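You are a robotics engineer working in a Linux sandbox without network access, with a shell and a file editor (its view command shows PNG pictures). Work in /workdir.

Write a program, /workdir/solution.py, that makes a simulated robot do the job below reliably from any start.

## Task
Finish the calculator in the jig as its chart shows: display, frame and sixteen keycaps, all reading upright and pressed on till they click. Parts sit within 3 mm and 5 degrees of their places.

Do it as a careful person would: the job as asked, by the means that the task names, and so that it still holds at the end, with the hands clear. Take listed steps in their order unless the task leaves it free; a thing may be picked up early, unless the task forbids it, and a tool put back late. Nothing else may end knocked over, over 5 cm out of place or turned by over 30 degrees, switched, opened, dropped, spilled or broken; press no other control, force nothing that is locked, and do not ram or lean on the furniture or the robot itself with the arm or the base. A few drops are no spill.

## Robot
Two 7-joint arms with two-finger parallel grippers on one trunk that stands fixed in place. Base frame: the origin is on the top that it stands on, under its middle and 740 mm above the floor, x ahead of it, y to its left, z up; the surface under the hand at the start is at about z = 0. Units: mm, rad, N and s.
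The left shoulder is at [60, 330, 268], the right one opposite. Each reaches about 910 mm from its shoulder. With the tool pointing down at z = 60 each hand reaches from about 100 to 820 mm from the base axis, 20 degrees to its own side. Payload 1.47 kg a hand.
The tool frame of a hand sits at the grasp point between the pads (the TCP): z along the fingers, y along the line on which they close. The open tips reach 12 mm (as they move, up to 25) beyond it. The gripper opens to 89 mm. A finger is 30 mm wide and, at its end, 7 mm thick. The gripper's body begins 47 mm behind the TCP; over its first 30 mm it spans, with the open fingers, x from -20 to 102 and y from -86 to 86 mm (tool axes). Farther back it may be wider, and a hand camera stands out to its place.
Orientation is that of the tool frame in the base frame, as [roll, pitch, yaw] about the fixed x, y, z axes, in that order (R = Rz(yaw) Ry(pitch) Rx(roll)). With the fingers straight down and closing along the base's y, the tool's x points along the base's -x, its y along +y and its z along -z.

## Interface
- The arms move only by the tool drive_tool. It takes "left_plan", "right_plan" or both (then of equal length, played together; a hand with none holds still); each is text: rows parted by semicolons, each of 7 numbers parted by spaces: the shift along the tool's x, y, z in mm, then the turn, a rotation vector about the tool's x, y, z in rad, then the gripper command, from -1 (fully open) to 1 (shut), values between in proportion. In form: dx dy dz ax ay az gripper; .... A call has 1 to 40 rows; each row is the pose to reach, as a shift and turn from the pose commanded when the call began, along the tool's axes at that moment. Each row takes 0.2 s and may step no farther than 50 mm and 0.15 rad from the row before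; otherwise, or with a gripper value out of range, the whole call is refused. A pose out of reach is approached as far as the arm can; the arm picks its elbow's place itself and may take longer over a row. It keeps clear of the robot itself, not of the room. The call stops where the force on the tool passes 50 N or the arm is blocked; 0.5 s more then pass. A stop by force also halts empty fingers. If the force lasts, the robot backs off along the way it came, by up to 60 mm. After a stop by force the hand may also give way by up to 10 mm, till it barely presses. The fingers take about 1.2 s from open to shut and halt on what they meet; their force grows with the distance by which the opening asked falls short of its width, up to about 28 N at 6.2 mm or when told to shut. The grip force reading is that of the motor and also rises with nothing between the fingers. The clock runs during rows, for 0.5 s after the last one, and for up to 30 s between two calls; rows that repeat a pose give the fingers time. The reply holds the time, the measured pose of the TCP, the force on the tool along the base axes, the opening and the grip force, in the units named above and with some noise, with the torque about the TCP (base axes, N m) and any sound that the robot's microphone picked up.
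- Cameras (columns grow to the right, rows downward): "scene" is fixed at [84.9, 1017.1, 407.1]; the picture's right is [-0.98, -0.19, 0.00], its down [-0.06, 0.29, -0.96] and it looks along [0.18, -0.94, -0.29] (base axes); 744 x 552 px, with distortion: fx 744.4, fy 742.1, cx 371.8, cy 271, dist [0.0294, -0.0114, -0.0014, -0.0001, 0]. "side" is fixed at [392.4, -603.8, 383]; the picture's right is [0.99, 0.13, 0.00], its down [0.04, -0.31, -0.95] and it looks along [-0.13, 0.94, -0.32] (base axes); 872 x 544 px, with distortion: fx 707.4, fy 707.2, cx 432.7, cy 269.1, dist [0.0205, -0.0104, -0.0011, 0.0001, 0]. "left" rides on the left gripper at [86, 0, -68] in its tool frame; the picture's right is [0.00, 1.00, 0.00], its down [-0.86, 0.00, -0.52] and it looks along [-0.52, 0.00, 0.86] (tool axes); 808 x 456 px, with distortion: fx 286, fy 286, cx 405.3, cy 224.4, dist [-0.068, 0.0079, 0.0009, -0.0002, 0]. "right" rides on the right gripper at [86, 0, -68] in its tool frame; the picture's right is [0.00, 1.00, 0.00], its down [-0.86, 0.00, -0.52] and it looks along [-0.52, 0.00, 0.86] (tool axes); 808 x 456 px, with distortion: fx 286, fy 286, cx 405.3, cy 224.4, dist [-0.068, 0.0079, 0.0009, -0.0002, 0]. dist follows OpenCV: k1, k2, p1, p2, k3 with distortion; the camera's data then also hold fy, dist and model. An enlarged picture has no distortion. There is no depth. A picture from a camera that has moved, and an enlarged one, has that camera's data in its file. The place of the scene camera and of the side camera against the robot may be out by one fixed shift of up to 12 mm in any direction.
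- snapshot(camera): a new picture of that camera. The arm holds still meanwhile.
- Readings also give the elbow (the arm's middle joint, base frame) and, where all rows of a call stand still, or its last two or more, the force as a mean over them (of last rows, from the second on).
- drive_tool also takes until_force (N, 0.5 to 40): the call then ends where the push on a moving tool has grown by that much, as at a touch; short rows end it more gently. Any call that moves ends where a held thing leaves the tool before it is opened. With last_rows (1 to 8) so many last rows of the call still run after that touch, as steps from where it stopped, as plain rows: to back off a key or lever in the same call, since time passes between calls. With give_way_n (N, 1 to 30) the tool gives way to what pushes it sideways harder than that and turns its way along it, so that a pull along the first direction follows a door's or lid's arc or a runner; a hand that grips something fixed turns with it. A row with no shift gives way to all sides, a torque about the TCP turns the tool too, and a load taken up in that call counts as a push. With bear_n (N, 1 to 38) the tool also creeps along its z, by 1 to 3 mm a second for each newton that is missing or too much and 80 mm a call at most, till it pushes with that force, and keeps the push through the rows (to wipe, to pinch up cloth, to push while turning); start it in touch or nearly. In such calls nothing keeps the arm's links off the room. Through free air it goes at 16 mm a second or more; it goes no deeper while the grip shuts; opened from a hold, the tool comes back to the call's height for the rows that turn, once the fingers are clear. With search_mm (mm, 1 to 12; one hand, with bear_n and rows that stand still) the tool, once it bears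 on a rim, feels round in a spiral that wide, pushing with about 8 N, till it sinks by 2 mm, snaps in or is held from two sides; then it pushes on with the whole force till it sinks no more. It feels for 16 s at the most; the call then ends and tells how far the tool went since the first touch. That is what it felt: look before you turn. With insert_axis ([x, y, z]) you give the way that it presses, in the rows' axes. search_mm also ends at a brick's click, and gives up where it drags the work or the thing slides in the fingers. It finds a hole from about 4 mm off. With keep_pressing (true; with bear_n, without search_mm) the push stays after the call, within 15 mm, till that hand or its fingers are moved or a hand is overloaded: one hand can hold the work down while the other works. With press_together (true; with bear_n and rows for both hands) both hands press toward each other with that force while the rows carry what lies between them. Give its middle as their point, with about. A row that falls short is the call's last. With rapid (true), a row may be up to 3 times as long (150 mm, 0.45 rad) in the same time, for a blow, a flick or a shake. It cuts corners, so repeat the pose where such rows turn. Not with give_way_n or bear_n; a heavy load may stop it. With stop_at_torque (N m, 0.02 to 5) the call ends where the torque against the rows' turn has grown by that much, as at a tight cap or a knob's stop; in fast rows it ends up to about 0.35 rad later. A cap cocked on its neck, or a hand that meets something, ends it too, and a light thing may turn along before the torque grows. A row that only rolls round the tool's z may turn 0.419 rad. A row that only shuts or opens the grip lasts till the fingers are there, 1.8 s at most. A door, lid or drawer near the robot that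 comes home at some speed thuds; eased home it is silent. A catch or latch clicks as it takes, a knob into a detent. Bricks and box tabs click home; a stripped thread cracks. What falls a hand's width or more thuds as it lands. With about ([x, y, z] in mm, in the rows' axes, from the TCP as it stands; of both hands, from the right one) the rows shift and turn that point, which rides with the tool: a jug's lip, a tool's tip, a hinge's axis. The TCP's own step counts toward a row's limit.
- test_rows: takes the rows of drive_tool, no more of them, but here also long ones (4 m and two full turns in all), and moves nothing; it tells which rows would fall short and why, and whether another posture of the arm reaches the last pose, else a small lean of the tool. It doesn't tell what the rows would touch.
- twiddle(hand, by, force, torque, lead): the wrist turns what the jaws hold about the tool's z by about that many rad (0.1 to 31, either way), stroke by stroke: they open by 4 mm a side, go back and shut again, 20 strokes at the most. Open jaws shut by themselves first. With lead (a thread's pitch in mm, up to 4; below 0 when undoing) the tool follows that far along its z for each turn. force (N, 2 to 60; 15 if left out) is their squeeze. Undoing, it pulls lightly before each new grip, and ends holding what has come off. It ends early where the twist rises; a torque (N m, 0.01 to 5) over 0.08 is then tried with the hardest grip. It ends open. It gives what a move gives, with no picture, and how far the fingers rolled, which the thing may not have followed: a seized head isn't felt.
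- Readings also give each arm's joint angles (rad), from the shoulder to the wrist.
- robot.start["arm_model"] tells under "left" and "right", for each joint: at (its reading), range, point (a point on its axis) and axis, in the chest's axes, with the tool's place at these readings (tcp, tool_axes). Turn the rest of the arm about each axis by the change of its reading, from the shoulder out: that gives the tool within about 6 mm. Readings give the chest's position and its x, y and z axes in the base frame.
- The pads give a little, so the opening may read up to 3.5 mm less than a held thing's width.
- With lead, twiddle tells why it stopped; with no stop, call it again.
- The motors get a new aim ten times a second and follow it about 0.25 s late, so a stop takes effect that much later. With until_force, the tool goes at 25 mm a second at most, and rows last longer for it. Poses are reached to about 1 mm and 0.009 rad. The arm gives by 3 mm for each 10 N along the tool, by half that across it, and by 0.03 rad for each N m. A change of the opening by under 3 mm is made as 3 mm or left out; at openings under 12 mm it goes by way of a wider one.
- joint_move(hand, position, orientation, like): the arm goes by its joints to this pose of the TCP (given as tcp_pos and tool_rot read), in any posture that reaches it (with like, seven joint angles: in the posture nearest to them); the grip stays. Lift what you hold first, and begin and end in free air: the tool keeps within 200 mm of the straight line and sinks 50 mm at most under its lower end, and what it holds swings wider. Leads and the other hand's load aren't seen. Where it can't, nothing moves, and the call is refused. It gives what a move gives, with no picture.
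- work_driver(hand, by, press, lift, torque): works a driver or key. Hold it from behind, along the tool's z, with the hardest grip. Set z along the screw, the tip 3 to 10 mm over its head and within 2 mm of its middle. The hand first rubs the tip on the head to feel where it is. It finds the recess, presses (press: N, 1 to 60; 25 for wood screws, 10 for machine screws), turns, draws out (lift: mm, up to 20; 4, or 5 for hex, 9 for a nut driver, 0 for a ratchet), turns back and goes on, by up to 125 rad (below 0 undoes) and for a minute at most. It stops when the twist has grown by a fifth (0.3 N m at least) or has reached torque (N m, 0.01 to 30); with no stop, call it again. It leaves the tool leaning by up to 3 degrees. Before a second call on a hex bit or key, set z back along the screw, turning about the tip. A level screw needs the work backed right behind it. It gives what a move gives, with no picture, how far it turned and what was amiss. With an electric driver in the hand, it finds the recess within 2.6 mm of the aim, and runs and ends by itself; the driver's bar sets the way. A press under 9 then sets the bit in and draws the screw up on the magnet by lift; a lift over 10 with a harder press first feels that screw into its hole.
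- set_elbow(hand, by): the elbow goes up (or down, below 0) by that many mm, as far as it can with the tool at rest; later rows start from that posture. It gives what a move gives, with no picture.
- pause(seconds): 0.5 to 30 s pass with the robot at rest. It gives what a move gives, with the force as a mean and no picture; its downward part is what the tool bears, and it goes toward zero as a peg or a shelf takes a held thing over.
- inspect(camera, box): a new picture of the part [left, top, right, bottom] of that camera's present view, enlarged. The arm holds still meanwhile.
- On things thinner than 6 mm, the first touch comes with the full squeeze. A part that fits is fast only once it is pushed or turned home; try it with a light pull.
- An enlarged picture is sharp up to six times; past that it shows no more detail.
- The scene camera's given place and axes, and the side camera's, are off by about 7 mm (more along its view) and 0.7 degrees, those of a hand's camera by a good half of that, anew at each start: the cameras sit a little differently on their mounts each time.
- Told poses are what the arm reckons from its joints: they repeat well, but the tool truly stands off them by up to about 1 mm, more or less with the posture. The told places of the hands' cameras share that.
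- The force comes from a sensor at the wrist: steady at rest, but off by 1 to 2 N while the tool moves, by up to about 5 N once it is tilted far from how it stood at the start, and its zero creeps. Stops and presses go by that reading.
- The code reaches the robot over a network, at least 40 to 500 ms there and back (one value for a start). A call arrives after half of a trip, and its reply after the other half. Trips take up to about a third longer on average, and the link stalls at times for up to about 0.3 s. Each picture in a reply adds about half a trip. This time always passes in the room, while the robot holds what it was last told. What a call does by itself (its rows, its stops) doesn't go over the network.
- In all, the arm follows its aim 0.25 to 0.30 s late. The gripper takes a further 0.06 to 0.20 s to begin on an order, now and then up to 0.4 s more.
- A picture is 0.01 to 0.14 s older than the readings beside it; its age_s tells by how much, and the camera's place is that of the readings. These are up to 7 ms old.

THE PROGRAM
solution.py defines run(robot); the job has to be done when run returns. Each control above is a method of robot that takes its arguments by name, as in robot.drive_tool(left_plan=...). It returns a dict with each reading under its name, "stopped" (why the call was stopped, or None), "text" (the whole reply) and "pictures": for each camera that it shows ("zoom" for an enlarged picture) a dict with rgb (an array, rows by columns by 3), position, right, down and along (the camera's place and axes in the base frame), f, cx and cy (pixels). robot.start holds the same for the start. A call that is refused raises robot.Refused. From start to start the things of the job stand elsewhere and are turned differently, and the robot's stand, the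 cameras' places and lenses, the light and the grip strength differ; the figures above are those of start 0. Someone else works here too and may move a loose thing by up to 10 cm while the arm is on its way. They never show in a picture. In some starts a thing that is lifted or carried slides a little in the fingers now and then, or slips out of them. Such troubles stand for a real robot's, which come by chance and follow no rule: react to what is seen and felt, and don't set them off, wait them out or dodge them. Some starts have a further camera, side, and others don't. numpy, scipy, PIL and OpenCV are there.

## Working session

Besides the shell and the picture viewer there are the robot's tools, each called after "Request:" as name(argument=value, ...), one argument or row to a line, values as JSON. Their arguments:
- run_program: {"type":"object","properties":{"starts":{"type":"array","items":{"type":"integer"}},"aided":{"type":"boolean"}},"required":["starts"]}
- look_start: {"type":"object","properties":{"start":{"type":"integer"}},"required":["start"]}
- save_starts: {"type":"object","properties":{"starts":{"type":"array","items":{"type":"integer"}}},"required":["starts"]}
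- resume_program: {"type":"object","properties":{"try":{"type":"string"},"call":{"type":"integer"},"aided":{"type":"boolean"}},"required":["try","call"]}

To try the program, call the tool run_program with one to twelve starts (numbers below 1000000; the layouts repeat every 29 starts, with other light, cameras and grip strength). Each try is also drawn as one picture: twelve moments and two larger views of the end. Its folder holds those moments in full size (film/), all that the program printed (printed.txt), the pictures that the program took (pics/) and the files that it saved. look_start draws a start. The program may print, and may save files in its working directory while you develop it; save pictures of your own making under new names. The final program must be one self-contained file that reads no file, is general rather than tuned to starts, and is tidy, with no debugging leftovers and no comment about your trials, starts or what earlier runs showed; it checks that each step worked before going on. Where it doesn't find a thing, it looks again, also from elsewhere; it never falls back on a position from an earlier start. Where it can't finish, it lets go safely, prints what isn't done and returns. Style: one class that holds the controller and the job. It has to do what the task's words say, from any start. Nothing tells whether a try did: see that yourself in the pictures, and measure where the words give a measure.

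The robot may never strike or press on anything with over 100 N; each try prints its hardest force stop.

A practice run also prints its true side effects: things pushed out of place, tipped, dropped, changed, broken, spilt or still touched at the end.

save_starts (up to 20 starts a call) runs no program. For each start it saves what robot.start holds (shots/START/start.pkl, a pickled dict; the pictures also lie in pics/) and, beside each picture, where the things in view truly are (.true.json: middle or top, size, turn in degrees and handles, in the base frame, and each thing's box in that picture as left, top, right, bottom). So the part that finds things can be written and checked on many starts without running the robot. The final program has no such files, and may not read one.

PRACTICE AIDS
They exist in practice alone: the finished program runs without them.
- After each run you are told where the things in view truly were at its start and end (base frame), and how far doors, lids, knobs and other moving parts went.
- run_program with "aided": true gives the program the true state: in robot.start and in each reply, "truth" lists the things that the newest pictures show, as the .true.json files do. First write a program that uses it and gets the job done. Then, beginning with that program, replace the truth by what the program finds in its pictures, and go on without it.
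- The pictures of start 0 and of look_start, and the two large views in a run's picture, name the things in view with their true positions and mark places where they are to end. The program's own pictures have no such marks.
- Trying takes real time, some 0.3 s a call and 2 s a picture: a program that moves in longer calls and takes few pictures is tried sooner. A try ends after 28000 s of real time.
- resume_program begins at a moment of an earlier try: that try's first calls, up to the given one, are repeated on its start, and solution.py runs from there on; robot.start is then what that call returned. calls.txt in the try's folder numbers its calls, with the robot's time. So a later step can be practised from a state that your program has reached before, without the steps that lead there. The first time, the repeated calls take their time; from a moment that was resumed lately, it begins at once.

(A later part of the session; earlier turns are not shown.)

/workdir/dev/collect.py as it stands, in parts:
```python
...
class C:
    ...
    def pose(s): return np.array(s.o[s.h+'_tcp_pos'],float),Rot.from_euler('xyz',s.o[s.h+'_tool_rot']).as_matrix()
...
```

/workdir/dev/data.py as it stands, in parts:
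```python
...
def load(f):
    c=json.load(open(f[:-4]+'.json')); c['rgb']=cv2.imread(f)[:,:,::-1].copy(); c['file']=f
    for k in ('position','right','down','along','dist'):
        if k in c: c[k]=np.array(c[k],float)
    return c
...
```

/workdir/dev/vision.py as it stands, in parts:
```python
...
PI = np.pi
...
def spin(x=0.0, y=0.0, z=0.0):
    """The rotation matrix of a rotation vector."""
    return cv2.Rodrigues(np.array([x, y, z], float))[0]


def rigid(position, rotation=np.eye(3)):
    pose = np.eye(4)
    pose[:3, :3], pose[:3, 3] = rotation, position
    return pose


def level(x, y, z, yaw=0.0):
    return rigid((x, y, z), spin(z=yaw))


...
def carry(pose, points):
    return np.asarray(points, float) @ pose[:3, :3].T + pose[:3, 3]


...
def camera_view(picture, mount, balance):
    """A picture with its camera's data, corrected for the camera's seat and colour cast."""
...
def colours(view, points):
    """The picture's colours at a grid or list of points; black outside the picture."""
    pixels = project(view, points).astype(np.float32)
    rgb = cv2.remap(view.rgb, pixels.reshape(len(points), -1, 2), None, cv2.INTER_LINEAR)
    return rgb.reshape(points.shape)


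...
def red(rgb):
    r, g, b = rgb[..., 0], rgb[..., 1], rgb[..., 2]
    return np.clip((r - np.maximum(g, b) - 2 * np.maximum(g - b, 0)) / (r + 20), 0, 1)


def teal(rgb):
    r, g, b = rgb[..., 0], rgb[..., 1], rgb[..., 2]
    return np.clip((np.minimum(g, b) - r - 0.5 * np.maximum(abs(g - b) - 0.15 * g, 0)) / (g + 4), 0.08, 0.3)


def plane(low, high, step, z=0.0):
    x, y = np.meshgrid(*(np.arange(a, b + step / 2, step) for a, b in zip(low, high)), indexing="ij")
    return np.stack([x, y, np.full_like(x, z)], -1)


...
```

```bash
cd /workdir && cat dev/boxes.py && cat dev/trace.py && cat dev/t_box.py && cat dev/x_stray.py && cat ev.sh lg.sh
```

```text
from vision import *
from scipy.ndimage import map_coordinates
from scipy.spatial import cKDTree

CORNERS = np.array([[x, y, z] for x in (-0.5, 0.5) for y in (-0.5, 0.5) for z in (-0.5, 0.5)])
EDGES = np.array([(a, b) for a in range(8) for b in range(a) if a ^ b in (1, 2, 4)])


def edge_map(view, blur):
    """At each pixel the edge's direction as a complex number of twice its angle, and up to 1 long."""
    image = np.sqrt(np.maximum(view.rgb, 0))
    slope = cv2.Sobel(image, cv2.CV_32F, 1, 0) + 1j * cv2.Sobel(image, cv2.CV_32F, 0, 1)
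    turns = (slope ** 2).sum(-1) / ((abs(slope) ** 2).sum(-1) + 3)
    both = cv2.GaussianBlur(np.dstack([turns.real, turns.imag]).astype(np.float32), (0, 0), blur)
    both[[0, -1]] = both[:, [0, -1]] = 0
    return both.view(np.complex64)[..., 0]


def outline_match(views, maps, size, middles, turns):
    """How well the visible edges of boxes with these middles and rotations lie on edges in the views."""
    corners = middles[:, None] + (CORNERS * (np.array(size) - 0.4)) @ turns.transpose(0, 2, 1)
    along = np.linspace(0.12, 0.88, 6, dtype=np.float32)
    total = 0
    for view, edge in zip(views, maps):
        eye = np.einsum("nj,njk->nk", view.pose[:3, 3] - middles, turns) / size
        shown = (eye[:, None] * CORNERS[EDGES].sum(1)).max(-1) > 0.5
        pixels = project(view, corners).astype(np.float32).view(np.complex64)[..., 0]
        start, run = pixels[:, EDGES[:, 0]], pixels[:, EDGES[:, 1]] - pixels[:, EDGES[:, 0]]
        spots = start[..., None] + run[..., None] * along + (0.5 + 0.5j)
        found = edge[np.clip(spots.imag.astype(int), 0, edge.shape[0] - 1),
                     np.clip(spots.real.astype(int), 0, edge.shape[1] - 1)].mean(-1)
        length = abs(run) + 1e-3
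        total = total - (shown * (found * run.conj() ** 2).real / length).sum(1) / (shown * length).sum(1)
    return total / len(views)


def key_colour(name, rgb):
    r, g, b = np.moveaxis(rgb, -1, 0)
    if name.isdigit():
        light = rgb.min(-1)
        return light / np.percentile(light, 99)
    return np.clip(2 * (r - b if name == "C" else b - r) / (r + b + 20), 0, 1) * (g > 0.3 * r)


def scale_at(view, point):
    """Pixels to the mm."""
    return view.focal[0] / np.linalg.norm(point - view.pose[:3, 3])


def colour_match(views, name, spots):
    """How much a key's colour shows around each spot in all the views."""
    total = 0
    for view in views:
        scale = scale_at(view, spots.mean(0))
        tone = cv2.dilate(key_colour(name, view.rgb).astype(np.float32), np.ones((int(2 * scale) | 1,) * 2))
        total = total + map_coordinates(cv2.GaussianBlur(tone, (0, 0), 3.5 * scale), project(view, spots).T[::-1], order=0)
    return total / len(views)


def rough_boxes(views, name, spots, rng, count=40000):
    """Many guesses at a fallen part's middle and rotation, near those spots where its looks show."""
    if name in KEYPAD:
        best = spots[np.argsort(-colour_match(views, name, spots))[:600]]
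        return rng.choice(best, count) + rng.normal(0, 1, (count, 3)), Rotation.random(count, rng).as_matrix()
    seen = [pose @ level(0, 0, -SIZE[name][2] / 2) for view in views for z in (14, 28, 42) for pose in scan(
        view, PATTERNS[name], spots.min(0)[:2], spots.max(0)[:2], z, np.arange(0, PI, PI / 30), 2.5, 0.25)[:2]]
    poses = rng.choice(np.array(seen + [rigid(spots.mean(0))]), count)
    leans = Rotation.from_rotvec(rng.normal(0, (0.17, 0.2, 0.06), (count, 3))).as_matrix()
    return poses[:, :3, 3] + rng.normal(0, 3.5, (count, 3)), poses[:, :3, :3] @ leans


def find_box(views, name, spots, others):
    """The match and the middle's pose of the box of a part's size that fits the views best, apart from the others."""
    size, rng = SIZE[name], np.random.default_rng(0)
    taken = cKDTree(np.vstack([others, 1e4 * UP]))
    middles, turns = rough_boxes(views, name, spots[taken.query(spots)[0] > 11], rng)
    levers = np.maximum(np.roll(size, 1), np.roll(size, 2)) / 2

    def rated(middles, turns):
        return outline_match(views, maps, size, middles, turns) * (taken.query(middles)[0] > 11)

    for blur, kept, tries, rounds in ((1.6, 500, 8, 10), (0.9, 120, 12, 10), (0.4, 30, 24, 14)):
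        maps = [edge_map(view, blur * scale_at(view, spots.mean(0))) for view in views]
        scores = rated(middles, turns)
        best = np.argsort(-scores)[:kept]
        scores, middles, turns = scores[best], middles[best], turns[best]
        for stride in np.geomspace(blur, blur / 3, rounds):
            shifts, swings = rng.normal(0, stride, (2, kept * tries, 3))
            moved = np.repeat(middles, tries, 0) + shifts
            turned = np.repeat(turns, tries, 0) @ Rotation.from_rotvec(swings / levers).as_matrix()
            new = rated(moved, turned)
            pick = new.reshape(kept, tries).argmax(1) + tries * np.arange(kept)
            better = new[pick] > scores
            scores[better], middles[better], turns[better] = (array[pick[better]] for array in (new, moved, turned))
    return scores.max(), rigid(middles[scores.argmax()], turns[scores.argmax()])


def face_match(views, pat, pose):
    """The best match of a pattern on a face among the views that see the face."""
    best = 0.0
    for view in views:
        eye = carry(np.linalg.inv(pose), view.pose[:3, 3])
        if eye[2] > 0.15 * np.linalg.norm(eye):
            shifts = plane((-1.6, -1.6), (1.6, 1.6), 0.8).reshape(-1, 3)
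            best = max(best, *(match(view, pat, pose @ rigid(shift)) for shift in shifts))
    return best


def top_of(views, name, box):
    """The pose of a found box's top face; a key's is the face with the print, across from its socket."""
    rise, over = level(0, 0, SIZE[name][2] / 2), rigid((0, 0, 0), spin(x=PI))
    faces = [box @ rise, box @ over @ rise]
    if name not in KEYPAD:
        return max(faces, key=lambda face: face[2, 3])
    printed = [max(face_match(views, PATTERNS[name], face @ level(0, 0, 0, quarter * PI / 2)) for quarter in range(4))
               - face_match(views, PATTERNS["socket"], face) for face in faces]
    print(np.round(printed,2),end=' ')
    return faces[np.argmax(printed)]


import time as _t, functools as _f, traceback as _tb
np.set_printoptions(suppress=True, linewidth=200)
def _fmt(v):
    if isinstance(v,np.ndarray) and v.shape==(4,4): return '<%s h%.2f p%.2f>'%(v[:3,3].round(1),yaw_of(v),np.arcsin(v[2,0]))
    if isinstance(v,SimpleNamespace) and hasattr(v,'opening'): return 'G(%s w%.1f %s r%s)'%(v.name,v.width,v.pose[:3,3].round(2),'%.2f/%.1f'%(v.pose[0,2],np.degrees(wrap(4*yaw_of(v.pose))/4)))
    if isinstance(v,np.ndarray): return str(v.round(1))
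    if isinstance(v,dict): return str({k:round(float(x[0]),2) for k,x in v.items()})
    if isinstance(v,float): return '%.1f'%v
    return str(v)[:80]
_T0=_t.time(); _N=[0]
def _hook(name,after=None):
    f=getattr(Assembler,name,None)
    if f is None: return
    @_f.wraps(f)
    def g(self,*a,**k):
        r=f(self,*a,**k)
        print('%5.0f %4.0f'%(self.state['time_s'],_t.time()-_T0),name,*[_fmt(x) for x in a if not (isinstance(x,SimpleNamespace) and hasattr(x,'rgb'))],'->',_fmt(r),after(self) if after else '')
        return r
    setattr(Assembler,name,g)
for _n in 'install plan_direct plan_rescue pick set_aside look_around survey press_home recover find_tumbled turn_over press_down verify'.split(): _hook(_n)
_NAMES=dict(zip(KEYPAD,'seven eight nine divide four five six times one two three minus clear zero equals plus'.split()),display='display module',frame='display frame')
_TR=[None]
_cp=Assembler.close_view
def _cpp(self,*a,**k):
    rob=self.robot
    class P:
        def inspect(s,**k): o=rob.inspect(**k); _TR[0]=o.get('truth'); return o
    self.robot=P()
    try: return _cp(self,*a,**k)
    finally: self.robot=rob
Assembler.close_view=_cpp
def _true(s,held=None):
    held=held or s.held
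    if not _TR[0] or not held: return ''
    for t in _TR[0]:
        if t['name'].startswith(_NAMES[held.name]):
            c=carry(np.linalg.inv(s.tool()),t['centre']); e=carry(held.pose,(0,0,-SIZE[held.name][2]/2))
            return 'true %s err %s %s'%(c.round(1),(e-c).round(1),'tilt %s'%t.get('tilt'))
    return ''
_hook('look_at_held',lambda s:'%s %.3f %s'%(_fmt(s.held),getattr(s.held,'score',0),_true(s)))
_lg=Assembler.look_at_grip
def _lgg(self,g,p):
    r=_lg(self,g,p); print('%5.0f      grip'%self.state['time_s'],r,_fmt(g),'%.3f'%g.score,_true(self,g)); return r
Assembler.look_at_grip=_lgg
_hook('calibrate',lambda s:(s.board[:2,3].round(2),round(yaw_of(s.board),4),s.mount.round(3)))
_hook('find_chart',lambda s:((np.linalg.inv(s.board)@s.chart)[:2,3].round(1),round(yaw_of(s.chart),3)))
_hook('bear_down',lambda s:(s.tool()[:3,3].round(1),s.clicked))
_drive=Assembler.drive
def _d(self,ch,**o):
    if _t.time()-_T0>1100: raise SystemError('dev time limit')
    r=_drive(self,ch,**o); h=self.hand
    ex=[l for l in self.state['text'].split('\n') if not l.startswith(('left','right','chest','time_s'))]
    if self.state['stopped']: print('%5.0f      STOPPED'%self.state['time_s'],_fmt(self.tool()),self.state['stopped'][:110])
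    print('%5.0f      ..drive'%self.state['time_s'],len(ch),o or '',_fmt(self.tool()),'F',self.state[h+'_ft_force'],'w',self.state[h+'_width'],'q',np.round(self.state[h+'_joint angles'],1),'elb',self.state[h+'_elbow'][2],ex or '')
    return r
Assembler.drive=_d
_cf=Assembler.can_follow
def _c(self,poses):
    rob=self.robot; out=[]
    class P:
        def test_rows(s,**k): o=rob.test_rows(**k); out.append(o['text']); return o
    self.robot=P()
    try: r=_cf(self,poses)
    finally: self.robot=rob
    if not r: print('           ..test',_fmt(poses[-1]),out[0].replace('\n',' ')[:260])
    return r
Assembler.can_follow=_c
_run=run
def run(robot):
    import sys,builtins
    log=open('log.txt','w'); pr=builtins.print
    def p2(*a,**k): pr(*a,file=log,flush=True)
    builtins.print=p2
    try: _run(robot)
    except Exception: print(_tb.format_exc()); raise
import time
from strays import *; from boxes import *
np.set_printoptions(suppress=True,precision=1)
ims=[]
for c in cases(*sys.argv[1:]):
    if c.true is None: continue
    t=np.array(c.true['centre'])
    if np.linalg.norm(t[:2]-c.spot[:2])>80: continue
    spots=np.vstack([plane(c.spot[:2]-75,c.spot[:2]+75,2.5,z).reshape(-1,3) for z in np.arange(7,48,2.5)])
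    loc=carry(np.linalg.inv(c.board),spots); gap=np.maximum(abs(loc[:,:2]-(32,0))-(109,81),0).max(1)
    spots=spots[np.where(gap>12,spots[:,2]<23,(spots[:,2]>26)|(gap>0))]
    known=[carry(p,(0,0,-6.5)) for n,p in c.loose.items() if n!=c.name]+[carry(c.board@level(*SEAT[n]),(0,0,-6.5)) for n in c.seated]
    known+=[np.array(x['centre']) for n,x in c.truth.items() if x is not c.true]
    t0=time.time(); s,p=find_box(c.views,c.name,spots,np.array(known) if len(c.name)==1 else np.zeros((0,3))); top=top_of(c.views,c.name,p)
    print(c.file,c.name,'%.2f'%s,p[:3,3]-t,'tilt %.0f/%s'%(np.degrees(np.arccos(top[2,2])),c.true.get('tilt')),'t %.1f'%(time.time()-t0))
    if len(c.name)>1:
        im,f=crop(c.views[0],t,75,300); im=im.clip(0,255).astype(np.uint8).copy(); q=f(carry(p,CORNERS*SIZE[c.name]))
        for a,b in EDGES: cv2.line(im,tuple(int(x) for x in q[a]),tuple(int(x) for x in q[b]),(255,255,0),1)
        ims.append(im)
if ims:
    ims+=[np.zeros_like(ims[0])]*(-len(ims)%4); cv2.imwrite('/tmp/a.png',np.vstack([np.hstack(ims[i:i+4]) for i in range(0,len(ims),4)])[:,:,::-1])

import pickle
def _truth(name):
    for t in _TR[0] or []:
        if t['name'].startswith(_NAMES[name]): return t
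def _views(s,spot,r=75):
    s.opening=88.9; out=[]
    place=s.open_ground((spot[0],spot[1],150))
    tws=[-2.4,-0.8,0.8,2.4]
    if s.twist(s.tool())>0: tws=tws[::-1]
    tr={}
    for tw in tws:
        if s.travel(tool_pose(place,s.bearing(place)+tw)):
            v=s.close_view(plane(spot[:2]-r,spot[:2]+r,25,20)); v.rgb=v.rgb.astype(np.float16); out.append(v)
            for t in _TR[0] or []: tr[t['name']]=t
    return out,tr
def _build(s):
    rng=np.random.default_rng(int(s.state['left_tcp_pos'][2]*10))
    s.find_board(); s.calibrate(); s.find_chart(); s.survey(-1)
    def drop(name,target,pitch,height):
        g=s.plan_direct(name)
        for _ in range(3):
            if g is None or s.pick(g,False): break
            g=s.plan_direct(name) if name in s.loose else None
        if not s.held: return
        p=carry(s.board,(*target,0)); h=s.bearing(p)+rng.uniform(-1.2,1.2)
        s.travel(tool_pose((p[0],p[1],95),h)); s.glide(tool_pose((p[0],p[1],height),h,pitch))
        if pitch>0.7: s.glide(tool_pose((p[0],p[1],height),h,pitch))
        s.held=None; s.set_opening(g.width+20); s.glide(tool_pose((p[0],p[1],150),h))
        spot=p+np.r_[rng.uniform(-30,30,2),0]
        v,tr=_views(s,spot,75 if len(name)==1 else 100)
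        print('STRAY',name,_truth(name))
        pickle.dump(dict(name=name,views=v,truth=tr,spot=spot,board=s.board,chart=s.chart,loose=dict(s.loose),seated=list(s.seated)),open('stray_%d.pkl'%len(_done),'wb')); _done.append(name)
    _done=[]
    if _MODE=='long':
        drop('frame',(rng.uniform(20,120),rng.choice([-1,1])*rng.uniform(60,100)),0,80)
        drop('display',(rng.uniform(-60,-20),rng.uniform(-95,95)),0,80)
        return
    if _MODE=='map':
        g=s.plan_direct('7'); s.pick(g,True); seat=s.seat('7'); s.travel(rigid(28*UP)@seat@np.linalg.inv(g.pose)); s.look_at_held(); tool=seat@np.linalg.inv(g.pose)
        for dx,dy in [(x,0) for x in np.arange(-4,4.1,.5)]+[(0,y) for y in np.arange(-4,4.1,.5)]+[(x,x*k) for x in (-2,-1.4,-.8,.8,1.4,2) for k in (1,-1)]:
            s.glide(rigid((dx,dy,8))@tool); s.glide(rigid((dx,dy,1.5))@tool,1.5,until_force=2.5)
            print('MAP',dx,dy,(s.tool()[:3,3]-tool[:3,3]).round(1),s.state['left_ft_force'],s.clicked)
            if s.clicked: break
            s.glide(rigid((0,0,7))@s.tool())
        s.press_home(); s.let_go(22); s.seated.append('7')
    for n in ['display','frame']+list('789/45'):
        if n not in s.seated: s.install(n)
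    for name,target,pitch,height in [('6',(8,-18),0,84),('1',(-30,30),0.3,84),('x',(40,20),0,78),('2',(-45,-30),0.6,90),('-',(-75,-60),0,84),('3',(0,-140),1.0,50),('C',(60,130),1.0,50),('0',(-20,150),1.1,110),('=',(70,-80),0,84),('+',(90,-150),1.1,90)]:
        if name in s.loose: drop(name,np.add(target,rng.uniform(-6,6,2)),pitch,height)
Assembler.build=_build
#!/bin/bash
# ev.sh start... : only the unusual events
for s in "$@"; do d=$(ls -d /workdir/runs/*_start$s | tail -1); echo "== $d"
python3 - $d/log.txt <<'P'
import sys,re
L=[l.rstrip() for l in open(sys.argv[1]) if '..drive' not in l and '..test' not in l]
blk=[];n=0
for l in L:
    blk.append(l)
    if ' survey -1' in l and n==0:
        n=1; print(' '.join(re.sub(r'.*None |array|np.float64','',x) for x in blk[:2])); [print(x[:170]) for x in blk[2:-1]]; blk=[]
    elif ' install ' in l:
        t='\n'.join(blk); odd=re.search('False|STOPPED|rescue|None$|look_around|survey|set_aside|search',t.replace('-> None','')) and not ('frame' in l and t.count('False')==1 and 'STOPPED' not in t)
        g=[np for np in re.findall(r'G\(\S+ w\S+ \[([^\]]*)\] r(\S+)/',t)]
        v=[list(map(float,a.split()))+[20*float(b)] for a,b in g]
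        slid=len(v)>2 and max(abs(x-y) for x,y in zip(v[-1],v[1]))>1.2
        if odd or slid: [print(re.sub(r'array|np.float64|stopped in |\(left hand\)','',x)[:170]) for x in blk if not re.search(r'plan_direct.*G\(.*r-?0.00|pick.*True|press_home -> True',x)]
        blk=[]
for x in blk: print(x[:200])
P
done
#!/bin/bash
# lg.sh run [all]
d=$(ls -d /workdir/runs/*_start$1 | tail -1); echo $d
if [ -n "$2" ]; then cut -c1-${3:-260} $d/log.txt; else grep -v -E '\.\.(drive|test)' $d/log.txt | cut -c1-330; fi
```

```bash
cd /workdir && ls runs | tail -20 && cat dev/strays.py && ./lg.sh 3 all 230 | sed -n 60,100p
```

```text
012_start3
012_start4
012_start5
012_start6
012_start7
012_start8
012_start9
013_start1
014_start0
014_start1
015_start0
015_start2
015_start3
015_start4
016_start2
016_start5
017_start6
017_start7
017_start8
017_start9
import sys,pickle,glob; sys.path.insert(0,'/workdir/dev')
from vision import *
NAMES=dict(zip(KEYPAD,'seven eight nine divide four five six times one two three minus clear zero equals plus'.split()),display='display module',frame='display frame')
def cases(pat='/workdir/runs/*/stray_*.pkl'):
    for f in sorted(glob.glob(pat)):
        c=SimpleNamespace(**pickle.load(open(f,'rb'))); c.file=f[14:]
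        for v in c.views: v.rgb=v.rgb.astype(np.float32)
        c.true=next((t for n,t in c.truth.items() if n.startswith(NAMES[c.name])),None)
        yield c
def crop(v,p,half=34,size=170):
    a=project(v,np.array([p,p+v.pose[:3,0]*half],float)); r=np.linalg.norm(a[1]-a[0]); k=size/2/r
    return cv2.warpAffine(v.rgb,np.array([[k,0,size/2-k*a[0,0]],[0,k,size/2-k*a[0,1]]]),(size,size)),lambda q:(project(v,q)-a[0])*k+size/2
if __name__=='__main__':
    rows=[]
    for c in cases():
        if c.true is None: continue
        print(c.file,c.name,c.true['centre'],c.true.get('tilt'),len(c.views))
        ims=[crop(v,np.array(c.true['centre']))[0] for v in c.views[::3]]; rows+=ims+[np.zeros_like(ims[0])]*(2-len(ims))
    rows+=[np.zeros_like(rows[0])]*(-len(rows)%8)
    cv2.imwrite('/tmp/a.png',np.vstack([np.hstack(rows[i:i+8]) for i in range(0,len(rows),8)])[:,:,::-1].clip(0,255).astype(np.uint8))
  146      ..drive 3  <[407.6 470.5  79.5] h-1.58 p-0.01> F [-0.2, -0.2, -0.1] w 52.1 q [ 0.3 -0.1 -0.7  2.6 -0.1  0.6 -1.9] elb 563.2 
  146  132 install frame -> True 
  147  133 plan_direct 7 -> G(7 w19.0 [ 0.   0.  17.5] r0.00/0.0) 
  153      ..drive 23  <[340.5 563.7  82.8] h0.88 p-0.00> F [0.0, -0.1, 0.2] w 30.0 q [-0.1 -0.1 -0.6  2.6 -0.1  0.6  0.3] elb 564.0 
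  156      ..drive 8  <[318.8 592.7  65.6] h1.65 p-0.00> F [0.2, -0.3, 0.3] w 30.0 q [-0.2 -0.  -0.6  2.6 -0.   0.6  0.9] elb 562.0 
  157      ..drive 1  <[318.5 592.1  44.3] h1.66 p0.00> F [0.0, -0.2, 0.3] w 30.0 q [-0.2  0.1 -0.6  2.6  0.1  0.5  0.8] elb 558.9 
  159      ..drive 3 {'until_force': 8} <[318.6 591.4  30.9] h1.66 p0.00> F [0.1, 0.0, 0.1] w 30.0 q [-0.2  0.1 -0.6  2.6  0.1  0.4  0.8] elb 555.1 
  161      ..drive 4  <[318.6 591.4  31. ] h1.65 p0.00> F [0.1, -0.2, 0.8] w 18.8 q [-0.2  0.1 -0.6  2.6  0.1  0.4  0.8] elb 555.1 
  161      grip True G(7 w19.0 [ 0.06  0.17 18.  ] r0.00/-0.1) 0.947 true [ 1.6 -0.5 24. ] err [-1.5  0.7  0.5] tilt 0
  163      ..drive 4  <[318.6 592.   54.6] h1.65 p0.00> F [0.2, 0.1, -0.1] w 18.8 q [-0.2  0.  -0.6  2.6  0.   0.5  0.8] elb 561.0 
  163  140 pick G(7 w19.0 [ 0.06  0.17 18.  ] r0.00/-0.1) True -> True 
  165      ..drive 6  <[352.  510.9  84.2] h1.57 p0.00> F [0.0, 0.2, 0.4] w 18.8 q [-0.1 -0.2 -0.5  2.7 -0.1  0.6  1.1] elb 564.9 
  165  142 look_at_held -> True G(7 w19.0 [ 0.14  0.2  17.51] r0.00/-0.1) 0.969 true [ 1.1  0.  24.2] err [-0.9  0.2 -0.2] tilt 0
  167      ..drive 2  <[351.  512.6  64.2] h1.57 p0.00> F [-0.1, -0.1, 0.3] w 18.8 q [-0.1 -0.1 -0.5  2.7 -0.1  0.5  1.1] elb 564.0 
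  168      ..drive 3 {'bear_n': 12, 'insert_axis': [-0.0019999986666669333, 0.001592649731182057, 0.9999967317307427]} <[352.3 511.9  56.1] h1.56 p-0.00> F [-2.7, -6.0, 12.1] w 18.8 q [-0.1 -0.1 -0.5  2.7 -0.1  0.5  1.1] elb 564.0
  170      ..drive 1  <[352.3 511.8  56.1] h1.56 p-0.00> F [1.5, -3.4, 1.3] w 18.8 q [-0.1 -0.1 -0.5  2.7 -0.1  0.5  1.1] elb 564.0 
  170  144 bear_down 12 0.3 -> None (array([352.3, 511.8,  56.1]), True)
  170  144 press_home -> True 
  171      ..drive 2  <[352.1 513.   55.8] h1.56 p-0.00> F [0.0, 0.0, 0.0] w 22.1 q [-0.1 -0.1 -0.5  2.7 -0.1  0.5  1.1] elb 564.0 
  173      ..drive 3  <[351.6 512.9  86.1] h1.56 p0.00> F [-0.1, 0.1, -0.1] w 22.1 q [-0.1 -0.2 -0.5  2.7 -0.1  0.6  1.1] elb 565.0 
  173  145 install 7 -> True 
  174  147 plan_direct 8 -> G(8 w19.0 [-0.  -0.  17.5] r-0.00/-0.0) 
  177      ..drive 7  <[218.3 578.2  65.2] h2.10 p0.01> F [0.1, 0.0, 0.3] w 30.0 q [-0.5 -0.3 -0.6  2.9 -0.3  0.6  1.3] elb 560.0 
  179      ..drive 1  <[218.6 577.5  44.9] h2.10 p0.00> F [-0.1, 0.2, 0.0] w 30.0 q [-0.4 -0.2 -0.6  2.9 -0.3  0.5  1.3] elb 563.0 
  180      ..drive 3 {'until_force': 8} <[218.3 578.5  30.1] h2.10 p0.00> F [-0.1, 0.3, 0.5] w 30.0 q [-0.4 -0.1 -0.7  2.9 -0.2  0.4  1.3] elb 564.0 
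  182      ..drive 4  <[218.3 578.3  29.9] h2.10 p0.00> F [-0.1, 0.1, 0.6] w 19.1 q [-0.4 -0.1 -0.7  2.9 -0.2  0.4  1.3] elb 564.0 
  182      grip True G(8 w19.0 [-0.38  0.06 16.9 ] r-0.00/0.8) 0.933 true [ 0.8  0.1 22.9] err [-1.1 -0.1  0.5] tilt 0
  184      ..drive 4  <[218.3 578.4  54.6] h2.10 p0.00> F [0.1, 0.1, 0.4] w 19.1 q [-0.5 -0.3 -0.6  2.9 -0.3  0.5  1.3] elb 561.9 
  184  152 pick G(8 w19.0 [-0.38  0.06 16.9 ] r-0.00/0.8) True -> True 
  190      ..drive 23  <[304.6 516.2  82.6] h-0.30 p0.00> F [0.0, -0.1, 0.2] w 19.1 q [ 0.2 -0.4 -0.9  2.8 -0.5  0.7 -0.6] elb 548.9 
  193      ..drive 12  <[352.3 483.3  82.3] h-1.56 p-0.00> F [0.1, -0.2, 0.1] w 19.1 q [ 0.6 -0.4 -1.1  2.7 -0.6  0.7 -1.6] elb 544.9 
  193  159 look_at_held -> True G(8 w19.0 [ 0.37 -0.18 17.02] r-0.00/0.8) 0.941 true [ 1.3  0.4 23.3] err [-0.9 -0.5  0.2] tilt 0
  195      ..drive 2  <[352.3 484.2  63.8] h-1.56 p-0.01> F [0.1, -0.1, 0.1] w 19.1 q [ 0.7 -0.3 -1.2  2.7 -0.6  0.6 -1.6] elb 551.1 
  196      ..drive 3 {'bear_n': 12, 'insert_axis': [0.006999942833473391, 0.0035925578418417956, 0.9999690466851866]} <[352.5 484.6  55.2] h-1.56 p-0.00> F [-6.3, -2.1, 15.7] w 19.1 q [ 0.7 -0.3 -1.3  2.7 -0.5  0.6 -1.7] elb 552.9
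  198      ..drive 1  <[352.2 484.4  55.5] h-1.56 p-0.01> F [0.6, 0.3, -1.4] w 19.1 q [ 0.7 -0.3 -1.3  2.7 -0.5  0.6 -1.6] elb 552.8 
  198  161 bear_down 12 0.1 -> None (array([352.2, 484.4,  55.5]), True)
  198  161 press_home -> True 
  199      ..drive 2  <[352.3 484.4  56.5] h-1.56 p-0.01> F [0.1, 0.0, 0.1] w 22.1 q [ 0.7 -0.3 -1.3  2.7 -0.6  0.6 -1.6] elb 553.1 
  200      ..drive 3  <[352.5 484.7  85.7] h-1.56 p-0.01> F [0.4, 0.0, 0.3] w 22.1 q [ 0.6 -0.4 -1.1  2.7 -0.6  0.7 -1.6] elb 544.0 
  200  162 install 8 -> True 
  202  164 plan_direct 9 -> G(9 w19.0 [-0.  -0.  17.5] r-0.00/-0.0) 
```

```bash
cd /workdir && python3 - <<'P'
import pickle,glob,cv2,numpy as np,json
ims=[]
for s in range(29):
    fs=sorted(glob.glob(f'shots/{s}/pics/*.true.json'))
    best=None
    for f in fs:
        T=json.load(open(f)); T=T if isinstance(T,list) else T.get('things',T)
        if s==0 and best is None: print(f,str(T)[:600])
        best=f
print(fs)
P
ls runs/015_start3/pics | head -30
```

```text
shots/0/pics/000_left.true.json [{'name': 'display module', 'centre': [477.0, 355.0, 6.0], 'size': [100.0, 32.0, 11.0], 'yaw': 62.0, 'tilt': 0, 'foot_top_z': [0.0, 11.0], 'box': [285, 167, 353, 213]}, {'name': 'display frame', 'centre': [477.0, -14.0, 7.0], 'size': [112.0, 44.0, 14.0], 'yaw': -87.0, 'tilt': 0, 'foot_top_z': [0.0, 14.0], 'box': [66, 175, 143, 208]}, {'name': 'seven keycap', 'centre': [138.0, 227.0, 7.0], 'size': [19.0, 19.0, 13.0], 'yaw': 8.0, 'tilt': 0, 'foot_top_z': [0.0, 13.0]}, {'name': 'eight keycap', 'centre': [138.0, 79.0, 7.0], 'size': [19.0, 19.0, 13.0], 'yaw': 131.0, 'tilt': 0, 'foot_top_z': [0.0, 1
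['shots/28/pics/000_left.true.json', 'shots/28/pics/000_right.true.json', 'shots/28/pics/000_scene.true.json', 'shots/28/pics/000_side.true.json']
000_left.json
000_left.png
000_right.json
000_right.png
000_scene.json
000_scene.png
000_side.json
000_side.png
008_left.json
008_left.png
010_zoom.json
010_zoom.png
013_zoom.json
013_zoom.png
015_zoom.json
015_zoom.png
018_zoom.json
018_zoom.png
020_zoom.json
020_zoom.png
023_zoom.json
023_zoom.png
025_zoom.json
025_zoom.png
028_left.json
028_left.png
031_left.json
031_left.png
032_zoom.json
032_zoom.png
```

```bash
cd /workdir && python3 - <<'P'
import sys,pickle,glob,cv2,numpy as np,json
sys.path.insert(0,'dev')
from vision import *
ims=[]
for s in range(29):
    st=pickle.load(open(f'shots/{s}/start.pkl','rb'))
    T={}
    for f in glob.glob(f'shots/{s}/pics/*.true.json'):
        for t in json.load(open(f)): T[t['name']]=t
    if s==0: print(list(T))
    best=None
    for cam in ('left','right','scene','side'):
        if cam not in st['pictures']: continue
        v=camera_view(st['pictures'][cam],np.zeros(6),np.ones(3)); v.rgb=st['pictures'][cam]['rgb'].astype(np.float32)
        if cam in('left',): best=v
    ims.append(cv2.resize(st['pictures']['left']['rgb'][0:200,100:700],(420,140)))
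ims+=[np.zeros_like(ims[0])]*(-len(ims)%4)
cv2.imwrite('/tmp/a.png',np.vstack([np.hstack(ims[i:i+4]) for i in range(0,len(ims),4)])[:,:,::-1])
P
```

```text
Traceback (most recent call last):
  File "<stdin>", line 9, in <module>
TypeError: string indices must be integers, not 'str'
```

View /workdir/runs/015_start3/pics/028_left.png

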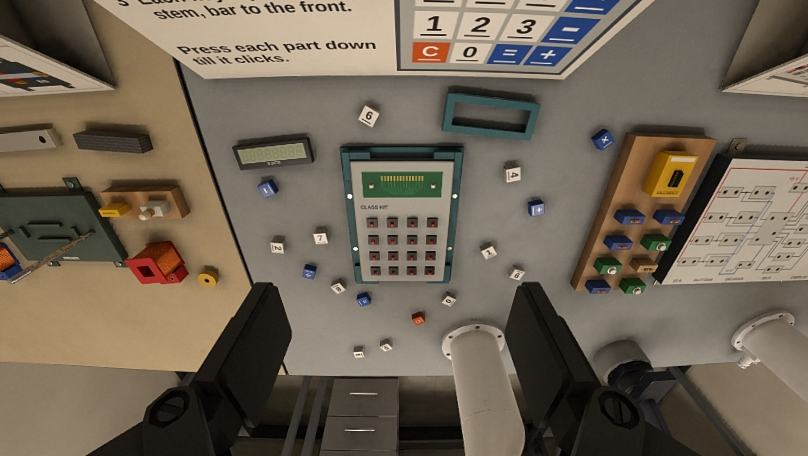

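```bash
cd /workdir && python3 - <<'P'
import sys,pickle,glob,cv2,numpy as np,json
ims=[]
for s in range(29):
    st=pickle.load(open(f'shots/{s}/start.pkl','rb'))
    ims.append(cv2.resize(st['pictures']['left']['rgb'][0:170,130:680],(385,119)))
ims+=[np.zeros_like(ims[0])]*(-len(ims)%4)
cv2.imwrite('/tmp/a.png',np.vstack([np.hstack(ims[i:i+4]) for i in range(0,len(ims),4)])[:,:,::-1])
P
```

```text
(no output)
```

View /tmp/a.png

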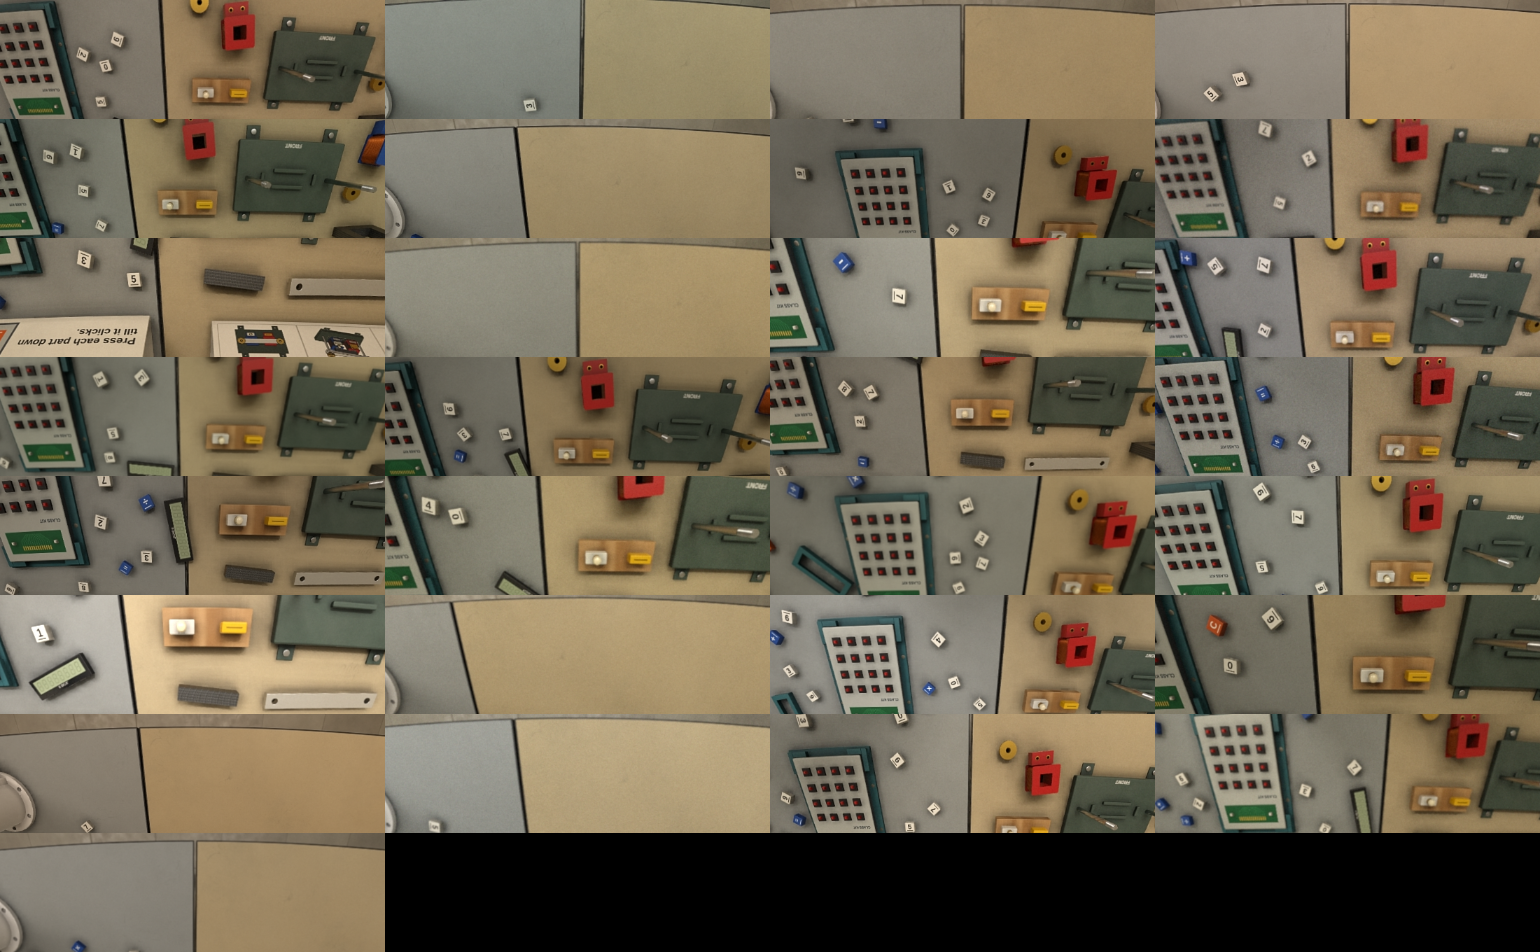

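```bash
cd /workdir && cat dev/data.py; python3 - <<'P'
import sys,pickle,glob,cv2,numpy as np,json
sys.path.insert(0,'dev')
from vision import *
ims=[]
for s in range(29):
    st=pickle.load(open(f'shots/{s}/start.pkl','rb'))
    T={}
    for f in glob.glob(f'shots/{s}/pics/*.true.json'):
        J=json.load(open(f))
        for t in J:
            if isinstance(t,dict): T[t['name']]=t
    if s==0: print(list(T), type(J))
    d=T['display frame']['centre']
    row=[]
    best=None
    for cam in st['pictures']:
        p=st['pictures'][cam]
        print(s,cam,np.round(p['position']),end=' ') if cam in('scene','side') and s<8 else None
P
```

```text
import numpy as np, cv2, json, glob, re
def load(f):
    c=json.load(open(f[:-4]+'.json')); c['rgb']=cv2.imread(f)[:,:,::-1].copy(); c['file']=f
    for k in ('position','right','down','along','dist'):
        if k in c: c[k]=np.array(c[k],float)
    return c
def survey(d):
    fs=sorted(glob.glob(d+'/pics/*.png')); return np.load(d+'/calib.npy'),[load(f) for f in fs[-15:]]
def truth(s):
    T={}
    for k in (s%29,s%29+29):
        for f in glob.glob(f'/workdir/shots/{k}/pics/*.true.json'):
            for t in json.load(open(f))['things']: T.setdefault(t['name'],t)
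    return T
[] <class 'dict'>Traceback (most recent call last):
  File "<stdin>", line 13, in <module>
KeyError: 'display frame'
```

```bash
cd /workdir && python3 - <<'P'
import sys,pickle,glob,cv2,numpy as np,json
sys.path.insert(0,'dev')
from vision import *
J=json.load(open('shots/0/pics/000_scene.true.json')); print({k:(str(v)[:900] if k!='things' else [t['name'] for t in v]) for k,v in J.items()})
ims=[]
for s in range(29):
    st=pickle.load(open(f'shots/{s}/start.pkl','rb'))
    best=None
    for cam in st['pictures']:
        p=st['pictures'][cam]; rgb=p['rgb'].astype(np.float32)
        blue=((rgb[...,2]-rgb[...,0])>35)&(rgb[...,2]>rgb[...,1]+20)
        v=camera_view(p,np.zeros(6),np.ones(3)); v.rgb=rgb
        for x0 in (490,540):
          for y0 in (120,170,220,270,370,470):
            pass
    im=st['pictures']['scene']['rgb']
    ims.append(cv2.resize(im,(248,184)))
ims+=[np.zeros_like(ims[0])]*(-len(ims)%6)
cv2.imwrite('/tmp/a.png',np.vstack([np.hstack(ims[i:i+6]) for i in range(0,len(ims),6)])[:,:,::-1])
P
```

```text
{'time_s': '0.0', 'things': ['display module', 'display frame', 'seven keycap', 'eight keycap', 'nine keycap', 'divide keycap', 'four keycap', 'five keycap', 'six keycap', 'times keycap', 'one keycap', 'two keycap', 'three keycap', 'minus keycap', 'clear keycap', 'zero keycap']}
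```

View /tmp/a.png

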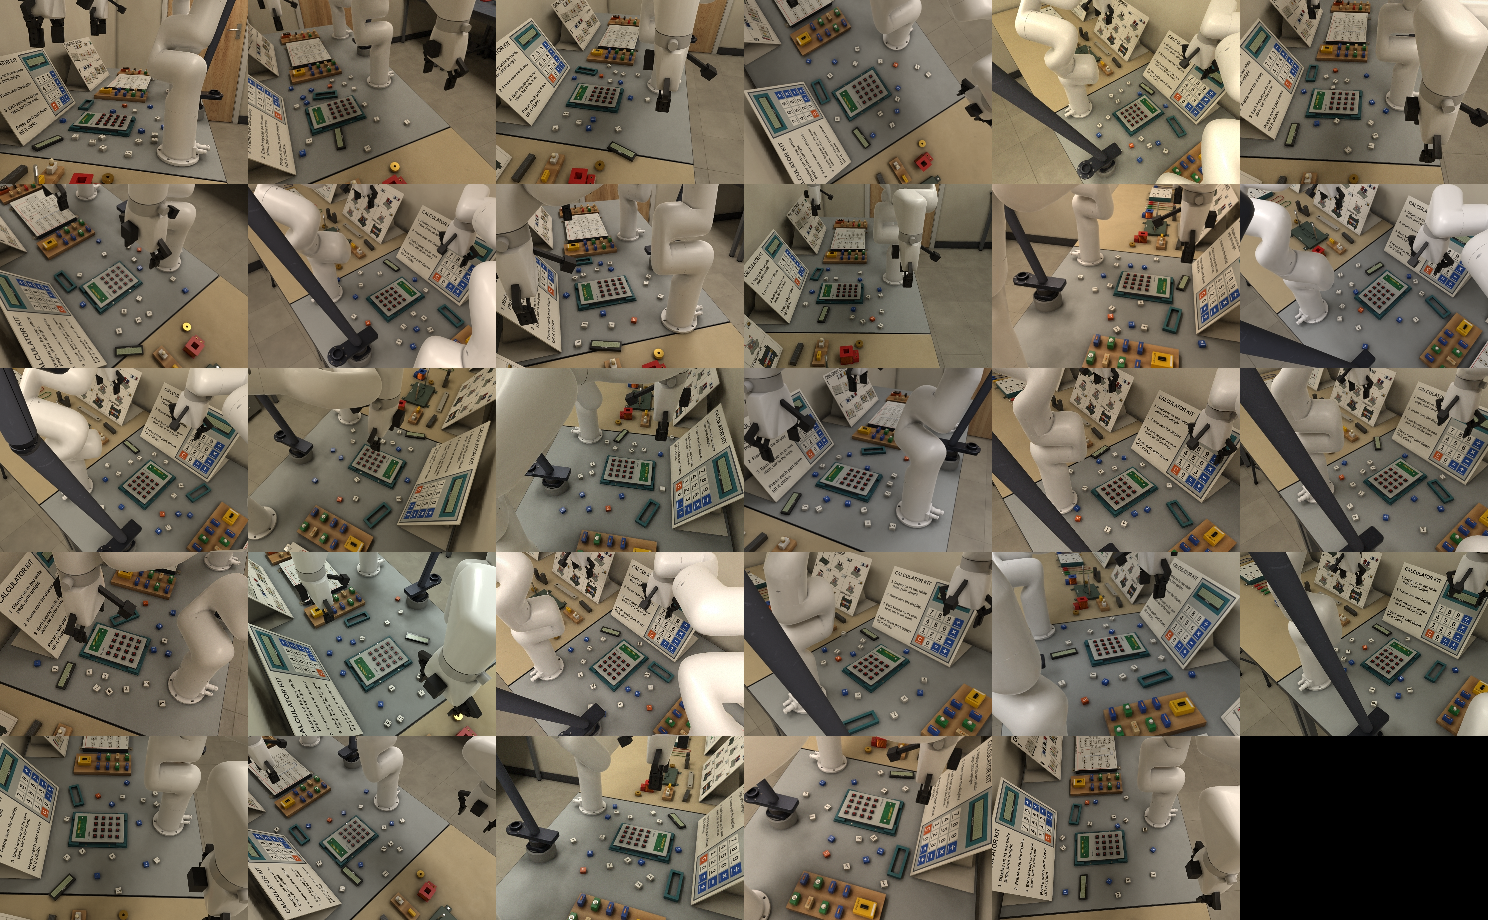

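```bash
cd /workdir && python3 - <<'P'
import sys,pickle,glob,cv2,numpy as np,json
sys.path.insert(0,'dev')
from vision import *
ims=[]
for s in range(29):
    st=pickle.load(open(f'shots/{s}/start.pkl','rb'))
    views=[]
    for cam in ('scene','side'):
        if cam in st['pictures']:
            p=st['pictures'][cam]; v=camera_view(p,np.zeros(6),np.ones(3)); v.rgb=p['rgb'].astype(np.float32); views.append(v)
    v=views[0]
    def sc(b):
        g=red(colours(v,plane((b[0]-60,b[1]-60),(b[0]+60,b[1]+60),2,28))); t=teal(colours(v,plane((b[0]-80,b[1]-85),(b[0]+145,b[1]+85),2,15)))
        return (g>0.25).mean()*3+(t>0.15).mean()
    b=max([(x,y) for x in (258.5,308.5) for y in (120,170,220,270,370,470)],key=sc)
    ch=level(b[0]+233,b[1],0)@rigid((0,0,0),spin(y=PI/6))
    z,y=np.meshgrid(np.arange(230,-20,-1.5),np.arange(50,-240,-1.5),indexing='ij')
    P=carry(ch,np.stack([0*z,y,z],-1))
    def good(v):
        im=colours(v,P); e=carry(np.linalg.inv(ch),v.pose[:3,3]); return ((im[...,2]-im[...,0])>30).mean()*min(1,-e[0]/np.linalg.norm(e)+0.2)
    ims.append(colours(max(views,key=good),P).clip(0,255).astype(np.uint8))
ims+=[np.zeros_like(ims[0])]*(-len(ims)%8)
cv2.imwrite('/tmp/a.png',np.vstack([np.hstack(ims[i:i+8]) for i in range(0,len(ims),8)])[:,:,::-1])
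P
```

```text
(no output)
```

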